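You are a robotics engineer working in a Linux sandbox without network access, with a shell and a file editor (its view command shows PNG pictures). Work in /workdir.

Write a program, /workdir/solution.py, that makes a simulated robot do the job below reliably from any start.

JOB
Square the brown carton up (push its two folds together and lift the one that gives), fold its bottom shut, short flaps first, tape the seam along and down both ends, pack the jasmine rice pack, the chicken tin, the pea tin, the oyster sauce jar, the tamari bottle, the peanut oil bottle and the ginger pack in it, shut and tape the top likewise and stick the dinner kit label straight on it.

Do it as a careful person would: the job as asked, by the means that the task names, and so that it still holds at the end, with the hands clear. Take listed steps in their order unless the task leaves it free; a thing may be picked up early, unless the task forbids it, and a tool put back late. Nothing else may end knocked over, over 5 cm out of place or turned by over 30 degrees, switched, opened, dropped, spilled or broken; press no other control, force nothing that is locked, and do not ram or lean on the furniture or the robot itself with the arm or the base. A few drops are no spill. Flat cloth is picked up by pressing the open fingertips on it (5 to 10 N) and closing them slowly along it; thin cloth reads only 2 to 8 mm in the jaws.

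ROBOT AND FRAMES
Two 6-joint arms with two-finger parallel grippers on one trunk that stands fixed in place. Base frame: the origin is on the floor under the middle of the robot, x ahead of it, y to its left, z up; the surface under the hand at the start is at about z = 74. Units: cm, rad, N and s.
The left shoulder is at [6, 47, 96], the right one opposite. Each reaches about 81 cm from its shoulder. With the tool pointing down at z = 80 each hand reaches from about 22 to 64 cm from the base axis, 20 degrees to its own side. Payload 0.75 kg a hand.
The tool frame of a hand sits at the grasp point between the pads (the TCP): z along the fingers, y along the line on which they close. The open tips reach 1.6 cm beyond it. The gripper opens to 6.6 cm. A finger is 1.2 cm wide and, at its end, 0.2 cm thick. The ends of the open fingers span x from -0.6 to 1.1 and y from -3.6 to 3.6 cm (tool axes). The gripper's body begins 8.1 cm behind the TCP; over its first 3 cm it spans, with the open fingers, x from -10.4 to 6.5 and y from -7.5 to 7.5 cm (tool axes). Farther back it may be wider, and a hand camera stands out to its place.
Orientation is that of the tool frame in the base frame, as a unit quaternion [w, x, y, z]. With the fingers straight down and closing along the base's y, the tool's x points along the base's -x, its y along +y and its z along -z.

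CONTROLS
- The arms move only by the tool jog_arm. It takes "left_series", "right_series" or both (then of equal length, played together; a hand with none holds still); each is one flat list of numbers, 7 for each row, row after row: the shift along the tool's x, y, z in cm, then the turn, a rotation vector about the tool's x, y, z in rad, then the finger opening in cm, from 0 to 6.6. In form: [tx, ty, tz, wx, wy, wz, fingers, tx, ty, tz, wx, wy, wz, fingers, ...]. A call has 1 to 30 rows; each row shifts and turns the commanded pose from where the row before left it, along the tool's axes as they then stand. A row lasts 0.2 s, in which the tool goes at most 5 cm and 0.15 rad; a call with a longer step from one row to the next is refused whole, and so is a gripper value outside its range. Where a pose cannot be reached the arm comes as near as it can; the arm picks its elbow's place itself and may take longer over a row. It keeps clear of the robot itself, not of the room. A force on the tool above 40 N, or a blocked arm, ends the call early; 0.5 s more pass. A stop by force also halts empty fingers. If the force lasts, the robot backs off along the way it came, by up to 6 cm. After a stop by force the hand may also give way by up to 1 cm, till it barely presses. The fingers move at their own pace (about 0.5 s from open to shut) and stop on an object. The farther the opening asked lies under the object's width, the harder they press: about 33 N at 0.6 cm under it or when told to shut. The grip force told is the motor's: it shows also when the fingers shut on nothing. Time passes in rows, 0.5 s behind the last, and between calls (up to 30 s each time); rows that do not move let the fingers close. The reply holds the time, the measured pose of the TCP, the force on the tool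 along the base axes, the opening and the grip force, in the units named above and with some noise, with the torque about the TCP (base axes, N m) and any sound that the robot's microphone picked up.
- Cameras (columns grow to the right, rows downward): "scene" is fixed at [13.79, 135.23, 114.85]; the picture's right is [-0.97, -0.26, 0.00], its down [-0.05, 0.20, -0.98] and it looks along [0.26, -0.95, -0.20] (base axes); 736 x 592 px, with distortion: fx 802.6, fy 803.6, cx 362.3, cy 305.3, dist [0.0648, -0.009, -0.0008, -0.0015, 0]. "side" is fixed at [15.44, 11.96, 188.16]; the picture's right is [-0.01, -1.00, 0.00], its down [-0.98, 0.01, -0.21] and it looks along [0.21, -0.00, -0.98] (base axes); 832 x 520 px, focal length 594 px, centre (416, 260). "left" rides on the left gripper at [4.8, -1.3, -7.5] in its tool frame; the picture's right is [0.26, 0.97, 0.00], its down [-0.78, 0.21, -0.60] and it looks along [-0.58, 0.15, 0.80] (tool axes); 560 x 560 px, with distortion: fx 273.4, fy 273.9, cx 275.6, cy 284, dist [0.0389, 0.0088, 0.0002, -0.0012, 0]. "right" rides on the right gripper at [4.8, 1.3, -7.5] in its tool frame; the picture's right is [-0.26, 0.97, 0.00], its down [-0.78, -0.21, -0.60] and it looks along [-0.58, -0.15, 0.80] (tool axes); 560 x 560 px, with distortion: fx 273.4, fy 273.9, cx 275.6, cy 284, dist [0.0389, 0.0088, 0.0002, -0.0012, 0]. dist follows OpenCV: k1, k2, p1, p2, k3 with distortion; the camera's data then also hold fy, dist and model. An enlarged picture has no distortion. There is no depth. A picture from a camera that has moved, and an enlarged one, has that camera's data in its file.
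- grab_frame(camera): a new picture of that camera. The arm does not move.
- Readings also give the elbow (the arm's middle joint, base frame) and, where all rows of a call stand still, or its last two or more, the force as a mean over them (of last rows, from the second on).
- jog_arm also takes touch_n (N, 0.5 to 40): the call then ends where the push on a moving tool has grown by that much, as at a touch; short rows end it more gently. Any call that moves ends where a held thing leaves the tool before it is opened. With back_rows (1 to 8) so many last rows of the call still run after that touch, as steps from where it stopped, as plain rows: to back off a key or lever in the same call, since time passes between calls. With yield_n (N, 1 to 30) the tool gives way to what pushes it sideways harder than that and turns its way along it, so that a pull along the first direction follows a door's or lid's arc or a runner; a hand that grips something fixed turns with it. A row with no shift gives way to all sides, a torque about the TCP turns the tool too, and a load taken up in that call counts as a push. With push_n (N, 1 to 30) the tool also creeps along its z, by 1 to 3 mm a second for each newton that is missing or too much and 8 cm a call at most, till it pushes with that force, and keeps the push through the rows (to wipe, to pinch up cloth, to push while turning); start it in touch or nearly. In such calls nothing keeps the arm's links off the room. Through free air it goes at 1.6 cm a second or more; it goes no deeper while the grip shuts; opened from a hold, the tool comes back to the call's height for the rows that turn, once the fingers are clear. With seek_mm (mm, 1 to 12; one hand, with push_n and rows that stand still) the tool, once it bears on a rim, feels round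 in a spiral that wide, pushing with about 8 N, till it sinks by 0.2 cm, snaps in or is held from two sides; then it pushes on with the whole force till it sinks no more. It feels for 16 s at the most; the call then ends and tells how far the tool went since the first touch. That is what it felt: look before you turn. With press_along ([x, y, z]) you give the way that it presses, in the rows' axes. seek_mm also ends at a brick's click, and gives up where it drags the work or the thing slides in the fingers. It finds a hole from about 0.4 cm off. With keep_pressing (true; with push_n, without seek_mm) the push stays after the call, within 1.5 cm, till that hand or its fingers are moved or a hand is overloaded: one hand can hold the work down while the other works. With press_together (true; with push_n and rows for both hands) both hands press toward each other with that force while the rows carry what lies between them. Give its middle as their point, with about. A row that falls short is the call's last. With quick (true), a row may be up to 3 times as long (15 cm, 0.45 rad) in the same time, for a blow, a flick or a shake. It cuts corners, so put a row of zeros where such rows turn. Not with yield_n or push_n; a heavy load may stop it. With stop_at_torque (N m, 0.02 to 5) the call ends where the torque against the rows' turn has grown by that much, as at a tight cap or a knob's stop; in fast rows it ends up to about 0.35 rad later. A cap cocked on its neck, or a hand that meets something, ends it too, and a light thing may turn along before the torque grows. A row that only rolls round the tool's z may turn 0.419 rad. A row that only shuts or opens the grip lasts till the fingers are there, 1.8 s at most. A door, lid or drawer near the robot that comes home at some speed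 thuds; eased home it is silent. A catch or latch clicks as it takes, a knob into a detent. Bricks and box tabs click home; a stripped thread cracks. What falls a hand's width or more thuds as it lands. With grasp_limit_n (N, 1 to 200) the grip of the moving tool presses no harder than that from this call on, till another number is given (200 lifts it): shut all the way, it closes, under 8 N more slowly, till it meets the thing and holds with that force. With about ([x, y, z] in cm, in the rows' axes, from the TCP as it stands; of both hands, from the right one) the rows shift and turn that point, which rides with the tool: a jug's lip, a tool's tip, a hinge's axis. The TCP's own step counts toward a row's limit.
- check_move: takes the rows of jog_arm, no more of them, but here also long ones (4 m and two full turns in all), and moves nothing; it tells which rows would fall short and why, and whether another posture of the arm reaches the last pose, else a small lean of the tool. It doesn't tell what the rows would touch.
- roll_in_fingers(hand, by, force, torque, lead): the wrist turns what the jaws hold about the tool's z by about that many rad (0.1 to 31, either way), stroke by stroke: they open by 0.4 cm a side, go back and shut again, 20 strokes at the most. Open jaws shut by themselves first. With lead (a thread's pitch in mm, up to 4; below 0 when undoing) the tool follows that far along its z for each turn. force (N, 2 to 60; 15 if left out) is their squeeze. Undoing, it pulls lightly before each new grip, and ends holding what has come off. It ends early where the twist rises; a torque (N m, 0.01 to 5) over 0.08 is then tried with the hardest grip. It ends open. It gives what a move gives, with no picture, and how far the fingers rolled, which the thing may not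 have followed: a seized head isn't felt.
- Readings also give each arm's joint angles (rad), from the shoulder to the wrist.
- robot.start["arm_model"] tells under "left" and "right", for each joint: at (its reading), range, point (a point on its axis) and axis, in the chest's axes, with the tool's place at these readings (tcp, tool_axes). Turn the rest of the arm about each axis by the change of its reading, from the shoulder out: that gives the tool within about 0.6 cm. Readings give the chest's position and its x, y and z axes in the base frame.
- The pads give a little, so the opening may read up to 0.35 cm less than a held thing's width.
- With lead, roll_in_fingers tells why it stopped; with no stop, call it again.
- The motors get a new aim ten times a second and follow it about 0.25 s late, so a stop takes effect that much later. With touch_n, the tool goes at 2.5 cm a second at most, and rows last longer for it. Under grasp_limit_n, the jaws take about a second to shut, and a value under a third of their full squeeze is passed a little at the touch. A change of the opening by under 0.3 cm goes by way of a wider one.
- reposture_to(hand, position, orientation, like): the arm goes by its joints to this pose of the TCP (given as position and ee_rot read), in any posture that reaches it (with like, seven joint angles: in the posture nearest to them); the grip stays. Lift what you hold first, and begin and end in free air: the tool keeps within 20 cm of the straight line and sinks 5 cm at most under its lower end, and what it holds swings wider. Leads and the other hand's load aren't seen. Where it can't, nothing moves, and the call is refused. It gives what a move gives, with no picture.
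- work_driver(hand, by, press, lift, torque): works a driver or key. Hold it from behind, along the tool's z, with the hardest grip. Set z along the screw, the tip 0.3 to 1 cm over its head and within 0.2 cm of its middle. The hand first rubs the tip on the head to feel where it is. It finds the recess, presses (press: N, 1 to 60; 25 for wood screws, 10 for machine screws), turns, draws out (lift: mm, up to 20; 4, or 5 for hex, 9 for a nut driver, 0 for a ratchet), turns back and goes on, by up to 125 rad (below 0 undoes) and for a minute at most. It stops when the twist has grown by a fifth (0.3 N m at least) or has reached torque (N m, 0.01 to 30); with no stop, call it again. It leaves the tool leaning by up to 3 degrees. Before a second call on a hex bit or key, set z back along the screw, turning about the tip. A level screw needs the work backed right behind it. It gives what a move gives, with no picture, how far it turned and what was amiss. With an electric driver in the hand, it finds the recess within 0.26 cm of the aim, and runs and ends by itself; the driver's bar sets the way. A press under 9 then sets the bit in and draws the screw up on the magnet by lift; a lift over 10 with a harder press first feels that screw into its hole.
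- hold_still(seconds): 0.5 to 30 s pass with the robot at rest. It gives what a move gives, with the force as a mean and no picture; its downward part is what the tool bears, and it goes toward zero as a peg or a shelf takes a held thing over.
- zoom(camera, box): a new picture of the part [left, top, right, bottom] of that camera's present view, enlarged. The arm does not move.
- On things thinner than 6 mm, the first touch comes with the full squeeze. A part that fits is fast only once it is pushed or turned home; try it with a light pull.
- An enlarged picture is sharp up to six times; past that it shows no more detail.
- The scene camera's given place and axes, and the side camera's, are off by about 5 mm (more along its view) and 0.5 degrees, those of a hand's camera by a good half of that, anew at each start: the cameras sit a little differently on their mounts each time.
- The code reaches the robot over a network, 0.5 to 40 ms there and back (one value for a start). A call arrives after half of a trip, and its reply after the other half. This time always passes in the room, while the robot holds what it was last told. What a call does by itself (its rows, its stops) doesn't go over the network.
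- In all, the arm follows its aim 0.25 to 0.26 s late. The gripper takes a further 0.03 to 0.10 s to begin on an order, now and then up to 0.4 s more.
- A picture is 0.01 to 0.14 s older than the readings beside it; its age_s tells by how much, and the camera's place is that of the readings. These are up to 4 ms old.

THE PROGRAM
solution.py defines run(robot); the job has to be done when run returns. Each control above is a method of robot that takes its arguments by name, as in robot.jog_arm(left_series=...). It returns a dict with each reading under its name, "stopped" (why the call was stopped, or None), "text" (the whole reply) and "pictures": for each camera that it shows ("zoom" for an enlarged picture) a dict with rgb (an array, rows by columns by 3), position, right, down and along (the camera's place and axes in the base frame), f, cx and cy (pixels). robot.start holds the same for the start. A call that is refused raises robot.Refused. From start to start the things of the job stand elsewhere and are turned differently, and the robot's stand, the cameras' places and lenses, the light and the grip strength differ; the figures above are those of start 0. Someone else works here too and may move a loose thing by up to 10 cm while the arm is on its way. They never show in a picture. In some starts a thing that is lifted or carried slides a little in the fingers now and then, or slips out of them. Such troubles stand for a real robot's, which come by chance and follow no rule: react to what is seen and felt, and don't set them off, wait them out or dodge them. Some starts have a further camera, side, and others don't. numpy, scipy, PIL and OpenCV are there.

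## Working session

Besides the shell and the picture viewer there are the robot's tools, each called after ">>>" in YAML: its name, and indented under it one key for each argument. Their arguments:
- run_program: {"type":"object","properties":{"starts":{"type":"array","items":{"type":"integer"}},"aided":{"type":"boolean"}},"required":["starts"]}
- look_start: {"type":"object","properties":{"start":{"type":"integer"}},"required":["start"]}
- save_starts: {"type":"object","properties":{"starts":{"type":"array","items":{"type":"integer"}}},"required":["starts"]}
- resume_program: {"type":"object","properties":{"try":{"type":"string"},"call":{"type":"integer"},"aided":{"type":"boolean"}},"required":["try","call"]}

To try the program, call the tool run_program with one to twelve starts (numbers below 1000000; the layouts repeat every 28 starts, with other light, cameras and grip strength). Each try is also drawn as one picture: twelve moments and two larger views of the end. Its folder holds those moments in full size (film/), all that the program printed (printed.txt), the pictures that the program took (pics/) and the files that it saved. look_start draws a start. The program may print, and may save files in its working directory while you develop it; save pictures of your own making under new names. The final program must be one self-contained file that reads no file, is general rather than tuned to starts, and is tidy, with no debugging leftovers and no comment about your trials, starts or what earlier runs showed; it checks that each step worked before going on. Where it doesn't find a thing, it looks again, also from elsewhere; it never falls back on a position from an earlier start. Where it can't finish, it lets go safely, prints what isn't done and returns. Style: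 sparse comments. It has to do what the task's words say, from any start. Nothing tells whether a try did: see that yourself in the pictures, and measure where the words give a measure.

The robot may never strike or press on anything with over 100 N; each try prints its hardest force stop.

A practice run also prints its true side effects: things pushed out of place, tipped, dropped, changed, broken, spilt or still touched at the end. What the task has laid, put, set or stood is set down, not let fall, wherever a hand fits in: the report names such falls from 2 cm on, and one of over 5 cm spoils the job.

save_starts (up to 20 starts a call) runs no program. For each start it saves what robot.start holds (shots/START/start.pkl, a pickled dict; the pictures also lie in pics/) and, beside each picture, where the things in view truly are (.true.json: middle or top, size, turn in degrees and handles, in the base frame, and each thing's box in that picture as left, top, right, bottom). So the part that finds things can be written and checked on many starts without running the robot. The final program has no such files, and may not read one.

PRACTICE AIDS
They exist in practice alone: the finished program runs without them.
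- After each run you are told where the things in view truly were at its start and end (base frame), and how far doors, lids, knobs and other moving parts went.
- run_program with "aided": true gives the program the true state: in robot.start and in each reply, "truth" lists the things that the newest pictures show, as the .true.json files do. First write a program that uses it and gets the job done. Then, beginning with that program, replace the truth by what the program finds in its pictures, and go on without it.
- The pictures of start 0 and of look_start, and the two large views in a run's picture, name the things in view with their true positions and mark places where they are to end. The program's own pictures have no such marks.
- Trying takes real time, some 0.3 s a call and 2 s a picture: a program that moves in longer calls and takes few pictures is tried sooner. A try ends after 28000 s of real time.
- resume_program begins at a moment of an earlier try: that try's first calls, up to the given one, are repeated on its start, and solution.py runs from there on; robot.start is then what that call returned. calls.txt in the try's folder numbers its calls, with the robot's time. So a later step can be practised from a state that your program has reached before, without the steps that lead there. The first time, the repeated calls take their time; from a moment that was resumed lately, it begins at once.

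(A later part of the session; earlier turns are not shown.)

View /workdir/v/a.jpg

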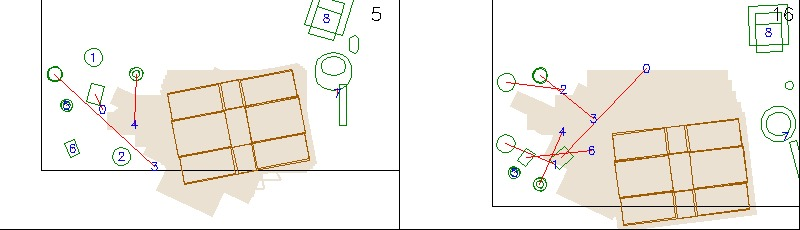

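```bash
cd /workdir; ls; wc -l src/*.py
```

```text
build.py
data
dev
ed.py
mont.py
pics
runs
shots
show.sh
solution.py
src
start0
summ.py
v
  174 src/a_kin.py
  202 src/b_shapes.py
  222 src/c_motion.py
  238 src/d_vision.py
  177 src/e_cell.py
  120 src/f_groceries.py
  297 src/g_carton.py
  142 src/h_tape.py
   28 src/i_run.py
 1600 total
```

```bash
cd /workdir; cat src/a_kin.py src/b_shapes.py
```

```text
"""Sets up a carton, packs a dinner kit in it, tapes it shut and labels it."""
import itertools

import cv2
import numpy as np
from scipy.optimize import least_squares
from scipy.spatial.transform import Rotation

X, Y, Z = np.eye(3)
TABLE = 74.0
OPEN = 6.6
SIDES = ('left', 'right')


class Trouble(Exception):
    pass


def require(condition, complaint):
    if not condition:
        raise Trouble(complaint)


# ---- Geometry ----

def vec(*values):
    return np.array(values, float)


def norm(v):
    return np.linalg.norm(v, axis=-1)


def unit(v):
    v = np.asarray(v, float)
    return v / (norm(v)[..., None] + 1e-12)


def sin(degrees):
    return np.sin(np.radians(degrees))


def cos(degrees):
    return np.cos(np.radians(degrees))


def wrap(angle, period=2 * np.pi):
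    return (angle + period / 2) % period - period / 2


def heading(degrees):
    return vec(cos(degrees), sin(degrees), 0)


def bearing(v):
    return np.degrees(np.arctan2(v[1], v[0]))


def rot(v):
    return cv2.Rodrigues(np.array(v, float))[0]


def rotvec(R):
    return Rotation.from_matrix(R).as_rotvec()


def pose(p, R=np.eye(3)):
    T = np.eye(4)
    T[:3, :3], T[:3, 3] = R, p
    return T


def shift(x, y, z):
    return pose((x, y, z))


def turn(axis, degrees):
    return pose(0, rot(unit(axis) * np.radians(degrees)))


def spot(x, y, z, yaw):
    return shift(x, y, z) @ turn(Z, yaw)


def inv(T):
    return pose(-T[:3, :3].T @ T[:3, 3], T[:3, :3].T)


def apply(T, points):
    return np.asarray(points, float) @ T[:3, :3].T + T[:3, 3]


def blend(A, B, t):
    return pose(A[:3, 3] + t * (B[:3, 3] - A[:3, 3]), A[:3, :3] @ rot(t * rotvec(A[:3, :3].T @ B[:3, :3])))


def apart(A, B):
    """The distance and the angle between two poses."""
    return norm(A[:3, 3] - B[:3, 3]), np.arccos(np.clip(((A[:3, :3] * B[:3, :3]).sum() - 1) / 2, -1, 1))


def aim(z, x):
    z = unit(z)
    x = unit(x - z * np.dot(x, z))
    return np.column_stack([x, np.cross(z, x), z])


def lean(degrees, toward):
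    return unit(toward) * sin(degrees) - Z * cos(degrees)


def tip(point, along, camera):
    """The tool pose with the fingertips at a point and the hand's camera on a given side."""
    return pose(point, aim(along, camera)) @ shift(-0.25, 0, -1.6)


# ---- Kinematics ----

SHOULDER = {'left': vec(6, 47, 96), 'right': vec(6, -47, 96)}
UPPER, KINK, FORE, HAND = 30.58, 0.196, 30.0, 19.98
LOW = vec(-3.05, -1.81, 0.45, -3.05, -1.83, -3.05)
HIGH = vec(3.05, 1.22, 2.8, 3.05, 2.19, 3.05)


def chain(side, q):
    """The tool pose, and a point on each joint's axis with its direction."""
    R0 = rot(Z * q[0])
    elbow = SHOULDER[side] + R0 @ rot(Y * (q[1] + KINK))[:, 2] * UPPER
    R2 = R0 @ rot(Y * (q[1] + q[2]))
    wrist = elbow + R2[:, 2] * FORE
    R3 = R2 @ rot(Z * q[3])
    R = R3 @ rot(Y * q[4]) @ rot(Z * q[5])
    points = np.array([SHOULDER[side], SHOULDER[side], elbow, wrist, wrist, wrist])
    axes = np.array([Z, R0[:, 1], R0[:, 1], R2[:, 2], R3[:, 1], R[:, 2]])
    return pose(wrist + R[:, 2] * HAND, R), points, axes


def jacobian(side, q):
    T, points, axes = chain(side, q)
    return np.vstack([np.cross(axes, T[:3, 3] - points).T, axes.T])


def stretch(side, T):
    return norm(T[:3, 3] - T[:3, 2] * HAND - SHOULDER[side])


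def postures(side, T):
    """Both wrist postures for a tool pose; none when it is out of reach."""
    w = T[:3, 3] - T[:3, 2] * HAND - SHOULDER[side]
    d = norm(w)
    if not 12 < d < UPPER + FORE - 0.3:
        return []
    bend = np.arccos((d * d - UPPER ** 2 - FORE ** 2) / (2 * UPPER * FORE))
    q0 = np.arctan2(w[1], w[0])
    q1 = np.arccos(w[2] / d) - np.arctan2(FORE * np.sin(bend), UPPER + FORE * np.cos(bend)) - KINK
    q2 = bend + KINK
    W = (rot(Z * q0) @ rot(Y * (q1 + q2))).T @ T[:3, :3]
    q3, q4, q5 = np.arctan2(W[1, 2], W[0, 2]), np.arccos(np.clip(W[2, 2], -1, 1)), np.arctan2(W[2, 1], -W[2, 0])
    return [vec(q0, q1, q2, q3, q4, q5), vec(q0, q1, q2, wrap(q3 + np.pi), -q4, wrap(q5 + np.pi))]


def weight_torques(side, q):
    T, points, axes = chain(side, q)
    masses = ((0.8, 0.35 * points[1] + 0.65 * points[2], 2), (0.75, 0.4 * points[2] + 0.6 * points[3], 3),
              (1.0, points[3] + 9 * T[:3, 2], 6))
    torque = np.zeros(6)
    for mass, centre, n in masses:
        arm = centre - points[:n]
        torque[:n] += 0.0981 * mass * (arm[:, 0] * axes[:n, 1] - arm[:, 1] * axes[:n, 0])
    return torque


def ease(q):
    return min((q - LOW).min(), (HIGH - q).min())
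# ---- Shapes ----

class Part:
    """A box between two corners in a frame, or the upright cylinder in that box."""

    def __init__(self, frame, low, high, colour=None, curved=False):
        low, high = vec(*low), vec(*high)
        self.frame = frame @ pose((low + high) / 2)
        self.half = np.abs(high - low) / 2
        self.colour, self.curved = colour, curved

    def moved(self, T):
        return Part(T @ self.frame, -self.half, self.half, self.colour, self.curved)

    def edges(self, eye, step):
        """Points along the edges and outlines, and their directions, scaled to the half sizes."""
        def along(axis):
            count = int(round(2 * self.half[axis] / step))
            return np.outer((np.arange(count) + 0.5) / max(count, 1) * 2 - 1, np.eye(3)[axis])

        if self.curved:
            a = np.linspace(0, 360, int(max(10, 6 * self.half[0] / step)), endpoint=False)
            ring = np.column_stack([cos(a), sin(a), 0 * a])
            side = unit(np.cross(Z, apply(inv(self.frame), eye)))
            lines = [(ring + s * Z, np.cross(Z, ring)) for s in (-1, 1)] + [(along(2) + s * side, Z) for s in (-1, 1)]
        else:
            lines = [(along(k) + np.roll((0, s, t), k), np.eye(3)[k]) for k in range(3) for s in (-1, 1) for t in (-1, 1)]
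        return np.vstack([p for p, _ in lines]), np.vstack([np.broadcast_to(d, p.shape) for p, d in lines])

    def depths(self, eye, rays):
        """How far along each ray it meets the part."""
        o, d = apply(inv(self.frame), eye) / self.half, rays @ self.frame[:3, :3] / self.half + 1e-9
        near, far = (-np.sign(d) - o) / d, (np.sign(d) - o) / d
        if self.curved:
            a, b, c = ((u * v)[..., :2].sum(-1) for u, v in ((d, d), (d, o), (o, o)))
            square = b * b - a * (c - 1)
            root = np.sign(square) * np.sqrt(np.abs(square))
            near[:, 0], far[:, 0] = (-b - root) / a, (-b + root) / a
        near, far = near.max(1), far.min(1)
        return np.where((near < far) & (near > 0), near, np.inf)


def drum(frame, radius, bottom, top, colour):
    return Part(frame, (-radius, -radius, bottom), (radius, radius, top), colour, True)


def cast(parts, eye, rays):
    """The index of the part that each ray meets first (-1 for none), and how far along."""
    depths = np.array([np.full(len(rays), 1e6)] + [part.depths(eye, rays) for part in parts])
    return depths.argmin(0) - 1, depths.min(0)


def clearances(these, those):
    """Lower bounds of the distances from a set of parts to each of some others."""
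    least = np.full(len(those), 6.0)
    if not these or not those:
        return least
    A, a = np.array([p.frame for p in these]), np.array([p.half for p in these])
    B, b = np.array([p.frame for p in those]), np.array([p.half for p in those])
    i, j = np.nonzero(norm(A[:, None, :3, 3] - B[:, :3, 3]) - norm(a)[:, None] - norm(b) < 6)
    if not len(i):
        return least
    u, v = A[i, :3, :3].swapaxes(1, 2), B[j, :3, :3].swapaxes(1, 2)
    between = (A[i, :3, 3] - B[j, :3, 3])[:, None]
    mixed = np.cross(u[:, :, None], v[:, None]).reshape(-1, 9, 3)
    axes = unit(np.concatenate([u, v, mixed, between, between * (1, 1, 0)], 1) + 1e-6)
    gaps = np.abs((axes * between).sum(-1))
    for own, half, curved in ((u, a[i], [these[k].curved for k in i]), (v, b[j], [those[k].curved for k in j])):
        spans = np.abs(axes @ own.swapaxes(1, 2)) * half[:, None]
        gaps -= spans[..., 2] + np.where(np.array(curved)[:, None], norm(spans[..., :2]), spans[..., :2].sum(-1))
    np.minimum.at(least, j, gaps.max(1))
    return least


def clearance(these, those):
    return clearances(these, those).min(initial=6)


def hand_parts(T, gap):
    slices = ((-0.6, 1, 0.6, 1.6, 0), (-1.2, 1.5, 1.4, 0, -2), (-2, 2.1, 2.2, -2, -4), (-2.8, 2.8, 2.5, -4, -7.7))
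    fingers = [Part(T, (back, s * gap / 2, top), (front, s * (gap / 2 + thick), bottom))
               for s in (-1, 1) for back, front, thick, top, bottom in slices]
    return fingers + [Part(T, (-3.6, -7.5, -7.7), (3, 7.5, -10.6)), Part(T, (3, -3.5, -7.6), (7.5, 3.5, -12)),
                      Part(T, (-10.9, -2.5, -10.6), (3.5, 2.5, -14.6)), drum(T, 4, -23, -10.6, None)]


def arm_parts(side, q, gap):
    T, points, axes = chain(side, q)
    links = [drum(pose(points[k], aim(points[k + 1] - points[k], axes[1])), 4, start, 33, None) for k, start in ((1, 16), (2, -4))]
    return hand_parts(T, gap) + links


def block(low, high):
    return Part(np.eye(4), low, high)


FURNITURE = [block((-30, -70, 60), (18.7, 70, 84)), block((20, -120, 60), (120, 120, TABLE))]
FURNITURE += [drum(pose(SHOULDER[side]), 8, -14, 4, None) for side in SIDES]
OUTSKIRTS = [block((65, -120, TABLE), (120, 120, 110))] + [block((15, 58 * s, TABLE), (65, 120 * s, 88)) for s in (-1, 1)]

FAR, LEFT, NEAR, RIGHT = range(4)
BOARD = 0.32


class Carton:
    """The frame lies in the middle of the walls, x along the long ones, z toward the upper flaps."""

    def __init__(self, frame, corner=90.0, upper=(0, 0, 0, 0), lower=0.0):
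        self.frame, self.corner, self.upper, self.lower = frame, corner, vec(*upper), lower

    @staticmethod
    def lying(x, y, yaw, corner=2.0):
        middle = pose((0, -8 * cos(corner), BOARD + 8 * sin(corner)), np.column_stack([Y, -Z, -X]))
        return Carton(spot(x, y, TABLE, yaw) @ middle, corner)

    def become(self, other):
        vars(self).update(vars(other))

    @property
    def top(self):
        return self.frame @ shift(0, 0, 5.6)

    @property
    def yaw(self):
        return bearing(self.frame[:3, 0])

    @property
    def bed(self):
        """The spot on the table under the lowest wall while the carton lies."""
        return spot(*self.wall(LEFT)[:2, 3], TABLE, self.yaw - 90)

    def wall(self, k):
        """The middle of a wall, x pointing out."""
        short = spot(11, 0, 0, self.corner - 90)
        long = spot(8 * cos(self.corner), 8 * sin(self.corner), 0, 90)
        return self.frame @ turn(Z, 180 * (k // 2)) @ (long if k % 2 else short) @ shift(BOARD / 2, 0, 0)

    def flap(self, k, angle, end=1):
        """The middle of a flap's crease, z along the flap when it is folded in by the angle."""
        return self.wall(k) @ turn(X, 90 - 90 * end) @ shift(0, 0, 5.6 if k % 2 else 5.25) @ turn(Y, -angle)

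    def parts(self):
        parts, t = [], BOARD / 2
        for k in range(4):
            w, h = (11, 5.6) if k % 2 else (8, 5.25)
            parts.append(Part(self.wall(k), (-t, -w, -h), (t, w, h), 'brown'))
            for frame in (self.flap(k, self.upper[k]), self.flap(k, self.lower, -1)):
                parts.append(Part(frame, (-t, 0.3 - w, 0), (t, w - 0.3, 7.97), 'brown'))
        return parts


def pack_shape(length, width, height, colour):
    return lambda T: [Part(T, (-length / 2, -width / 2, 0), (length / 2, width / 2, height), colour)]


def round_shape(*bands):
    """Bands of (radius, top, colour) from the foot up."""
    bottoms = [0] + [top for _, top, _ in bands]
    return lambda T: [drum(T, radius, bottom, top, colour) for bottom, (radius, top, colour) in zip(bottoms, bands)]


def gun_shape(T):
    roll = T @ shift(4.15, 1.1, 0)
    return [drum(roll, 5.25, 0.5, 5.2, 'amber'), drum(roll, 3.6, 5.2, 5.3, 'red'),
            Part(T, (-15.35, -2.7, 1.6), (-2, -0.7, 4.2), 'red'), drum(T @ shift(14.1, -5, 0), 1.25, 0.3, 5.5, 'black')]


def label_shape(T):
    return [Part(T, (-5.7, -3.8, -0.02), (2.5, 3.8, 0.02), 'white'), Part(T, (2.5, -3.8, -0.02), (5.7, 3.8, 0.02), 'red')]


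def feeder_shape(T):
    return label_shape(T @ shift(0, 0, 7.5)) + [Part(T, (-3.5, -5.8, 0), (8, 5.8, 7.2), 'black')]


SHAPES = {
    'jasmine rice pack': pack_shape(5.6, 4, 8.8, 'rust'),
    'chicken tin': round_shape((2.7, 5.75, 'yellow'), (2.7, 6, 'metal')),
    'pea tin': round_shape((2.7, 7.15, 'green'), (2.7, 7.4, 'metal')),
    'oyster sauce jar': round_shape((2.3, 3.8, 'blue'), (2.1, 5.1, 'sauce'), (2, 6.6, 'blue')),
    'tamari bottle': round_shape((2, 4.9, 'red'), (1.9, 6, 'sauce'), (1, 7.4, 'sauce'), (1.1, 9, 'red')),
    'peanut oil bottle': round_shape((1.8, 4.3, 'black'), (1.7, 5.3, 'amber'), (1, 6.4, 'amber'), (1.1, 8, 'black')),
    'ginger pack': pack_shape(4.4, 3, 6, 'purple'),
    'tape gun': gun_shape,
    'label feeder': feeder_shape}


class Thing:
    """Something loose, with its frame under its foot."""

    def __init__(self, name):
        self.name, self.frame = name, None
        head = self.shape(np.eye(4))[-1]
        self.height, self.head = head.frame[2, 3] + head.half[2], 2 * head.half[:2]
        self.round = all(part.curved for part in self.shape(np.eye(4)))
        self.yaws = [0] if self.round else range(0, 180, 30) if 'pack' in name else range(0, 360, 15)

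    def shape(self, frame):
        return SHAPES[self.name](frame)

    def parts(self):
        return [] if self.frame is None else self.shape(self.frame)
```

```bash
cd /workdir; cat src/c_motion.py
```

```text
# ---- Motion ----

# How far each joint yields to the arm's weight, to its friction and to a load.
DROOP = vec(0, 2.7, 2, 5, 4, 0) / 1000
DRAG = vec(4, 16, 10, 5, 6, 5) / 1000
GIVE = vec(5, 8, 6, 40, 40, 55) / 1000
RAISE = vec(0, -1, 0, 0, 0, 0)


class Arm:
    def __init__(self, hands, side):
        self.hands, self.side, self.sign = hands, side, 1 if side == 'left' else -1
        self.errors, self.grip = np.zeros(18), OPEN
        self.carry()
        self.read(hands.robot.start)
        self.resync()
        self.home = self.solve(tip((34, 42 * self.sign, 106), lean(15, X), -X))

    def read(self, reply):
        s = -self.sign
        self.reading = np.delete(reply[self.side + '_joint angles'], 2) * (s, 1, 1, s, 1, s)
        self.gap = reply[self.side + '_finger_gap']

    def carry(self, thing=None, weight=0.0):
        self.held, self.weight = thing, weight
        self.hold = inv(self.goal) @ thing.frame if thing else np.eye(4)
        self.load = [part.moved(inv(self.goal)) for part in thing.parts()] if thing else []

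    def offset(self, q, errors=None):
        """How far the joints truly are from their readings."""
        errors = self.errors if errors is None else errors
        return np.radians(errors[:6] + errors[6:12] * weight_torques(self.side, q))

    def support(self, q):
        """What the command needs on top of a posture to bear the arm and its load."""
        up, lever = Z * self.weight / 100, chain(self.side, q)[0][:3, :3] @ self.load[0].frame[:3, 3] if self.load else 0 * Z
        return GIVE * (jacobian(self.side, q).T @ np.r_[up, np.cross(lever, up)]) - DROOP * weight_torques(self.side, q)

    def resync(self):
        self.sent = chain(self.side, self.reading + self.support(self.reading))[0]
        self.q = self.reading + self.offset(self.reading)
        self.drag, self.trim = np.zeros((2, 6))

    @property
    def goal(self):
        return chain(self.side, self.q)[0]

    @property
    def at(self):
        return chain(self.side, self.reading + self.offset(self.reading))[0]

    @property
    def lag(self):
        return self.at[:3, 3] - self.goal[:3, 3]

    def parts(self, q):
        T = chain(self.side, q)[0]
        return arm_parts(self.side, q, max(self.gap, self.grip)) + [part.moved(T) for part in self.load]

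    def solve(self, T, like=np.zeros(6)):
        options = [q for q in postures(self.side, T) if ease(q - self.offset(q)) > 0]
        require(options, f'the {self.side} hand cannot reach {T[:3, 3].round()}')
        return min(options, key=lambda q: np.abs(q - like).sum())

    def within_reach(self, T):
        outward = unit((apply(T, -HAND * Z) - SHOULDER[self.side]) * (1, 1, 0))
        return pose(-1.2 * max(0, stretch(self.side, T) - 59) * outward) @ T

    def room(self, way, q):
        """How near the joints come to their ends along a list of poses, begun in a posture."""
        least = ease(q - self.offset(q))
        for A, B in zip(way, way[1:]):
            count = int(max(np.array(apart(A, B)) / (4, 0.2))) + 1
            for t in np.arange(1, count + 1) / count:
                before, q = q, min(postures(self.side, blend(A, B, t)), key=lambda p: np.abs(p - q).sum(), default=None)
                if q is None or np.abs(q - before).max() > 0.8:
                    return -1
                least = min(least, ease(q - self.offset(q)))
        return least

    def entry(self, way):
        """The room along a list of poses and the posture to begin it in."""
        rated = [(self.room(way, q), q) for q in postures(self.side, way[0])]
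        return max(rated, key=lambda r: min(r[0], 0.3) - np.abs(r[1] - self.q).sum() / 100, default=(-1, None))

    def row(self, q):
        self.drag = np.clip(self.drag + (q - self.q) / 0.008, -1, 1)
        self.trim = self.trim * np.exp(-norm(q - self.q) / 0.5)
        self.q = q
        step = inv(self.sent) @ chain(self.side, q - self.offset(q) + self.support(q) + DRAG * self.drag + self.trim)[0]
        slide, spin = step[:3, 3], rotvec(step[:3, :3])
        slide, spin = slide / max(1, norm(slide) / 4.99), spin / max(1, norm(spin) / 0.149)
        self.sent = self.sent @ pose(slide, rot(spin))
        return [float(v) for v in (*slide, *spin, self.grip)]

    def move(self, *way, **options):
        self.hands.move({self: way}, **options)

    def slide(self, *offset, **options):
        self.move(shift(*offset) @ self.goal, **options)

    def back(self, distance, **options):
        self.move(self.goal @ shift(0, 0, -distance), **options)

    def fingers(self, gap):
        self.grip = min(gap, OPEN)
        self.hands.play({self: [self.q]})

    def clasp(self, width, name):
        self.fingers(0)
        require(max(0.1, width - 0.7) < self.gap < width + 0.6, f'the fingers missed the {name}')

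    def correct(self):
        """Takes the present lag out of the moves that follow."""
        self.trim = np.clip(self.trim + 0.9 * (self.q - self.reading - self.offset(self.reading)), -0.04, 0.04)

    def track(self, corners):
        """The rows of a way by the joints."""
        rows = []
        for a, b in zip(corners, corners[1:]):
            way = [chain(self.side, q)[0] for q in np.linspace(a, b, 9)]
            count = max(np.abs(b - a).max() / 0.2, 8 * (np.array([apart(*pair) for pair in zip(way, way[1:])]) / (4.2, 0.13)).max())
            rows += list(np.linspace(a, b, int(count) + 2)[1:])
        return rows

    def detours(self, end):
        middle = (self.q + end) / 2
        yield []
        for height in (0.12, 0.25, 0.45):
            yield [middle + height * RAISE]
            yield [self.q + height * RAISE, end + height * RAISE]
        for height in (0, 0.2, 0.4):
            yield [self.q + height * RAISE, self.home, end + height * RAISE]
        rng = np.random.default_rng(0)
        for _ in range(150):
            yield [q + RAISE * rng.uniform(0, 0.3) + rng.normal(0, spread, 6) * (0.5, 0.3, 0.5, 1, 1, 1)
                   for q, spread in ((self.q, 0.15), (middle, 0.6), (end, 0.15))]

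    def travel(self, end):
        """Goes to a posture round what is in the way; the berth narrows only toward the two ends."""
        obstacles = self.hands.obstacles(self)
        first, last = (clearances(self.parts(q), obstacles) for q in (self.q, end))
        best, chosen = -1.5, None
        for vias in self.detours(end):
            if any(ease(q) < min(0.1, ease(self.q), ease(end)) for q in vias):
                continue
            track = self.track([self.q, *vias, end])
            spare = 0
            for k, q in enumerate(track):
                berth = np.minimum(3, np.minimum(first + 0.7 * k, last + 0.7 * (len(track) - k - 2)))
                spare = min(spare, (clearances(self.parts(q), obstacles) - berth).min())
                if spare <= best:
                    break
            else:
                best, chosen = spare, track
                if best > -0.1:
                    break
        require(chosen, f'the {self.side} hand finds no free way')
        self.hands.play({self: chosen})

    def reach(self, *way):
        """Travels to the first of some poses, in a posture from which the rest can be followed."""
        room, q = self.entry(way)
        require(room > 0, f'the {self.side} hand cannot work at {way[-1][:3, 3].round()}')
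        self.travel(q)

    def park(self):
        self.grip = self.grip if self.held else OPEN
        if np.abs(self.q - self.home).max() > 0.01:
            self.travel(self.home)


class Hands:
    def __init__(self, robot):
        self.robot, self.heard = robot, ''
        self.left, self.right = self.arms = [Arm(self, side) for side in SIDES]

    def other(self, arm):
        return self.arms[arm is self.left]

    def obstacles(self, arm):
        return FURNITURE + self.other(arm).parts(self.other(arm).q)

    def note(self, reply):
        self.heard += str(reply.get('heard', ''))
        for arm in self.arms:
            arm.read(reply)
        return reply['stopped'] or next((key for key in reply if 'out of reach' in key), None)

    def wait(self, seconds):
        self.note(self.robot.hold_still(seconds=seconds))

    def play(self, tracks):
        """Sends joint tracks of equal length."""
        for first in range(0, len(next(iter(tracks.values()))), 30):
            series = {arm.side + '_series': [v for q in track[first:first + 30] for v in arm.row(q)] for arm, track in tracks.items()}
            stop = self.note(self.robot.jog_arm(**series))
            for arm in tracks:
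                if stop:
                    arm.resync()
                elif np.abs(arm.q - arm.reading).max() > 1.5:
                    arm.q = arm.solve(arm.goal, arm.reading)
                if arm.held:
                    arm.held.frame = arm.goal @ arm.hold
            require(not stop, stop)

    def move(self, ways, speed=18.0):
        """Moves one hand or both straight through their lists of poses, leg for leg."""
        legs = max(len(way) for way in ways.values())
        ways = {arm: [arm.goal, *way] + [way[-1]] * (legs - len(way)) for arm, way in ways.items()}
        pace = vec(0.2 * speed, min(0.12, 0.02 * speed))
        clock = np.cumsum([0] + [1e-3 + max((apart(*way[k:k + 2]) / pace).max() for way in ways.values()) for k in range(legs)])
        moments = np.interp(np.linspace(0, clock[-1], int(clock[-1]) + 2)[1:], clock, np.arange(legs + 1)) - 1e-9
        tracks = {arm: [arm.q] for arm in ways}
        for (arm, way), s in itertools.product(ways.items(), moments):
            tracks[arm].append(arm.solve(blend(way[int(s)], way[int(s) + 1], s % 1), tracks[arm][-1]))
            require(np.abs(tracks[arm][-1] - tracks[arm][-2]).max() < 2, f'the {arm.side} wrist is at its end')
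        self.play({arm: track[1:] for arm, track in tracks.items()})

    def both(self, way, speed=18.0):
        """Moves each hand through the poses that a function gives for its side, 1 or -1."""
        self.move({arm: way(arm.sign) for arm in self.arms}, speed)
```

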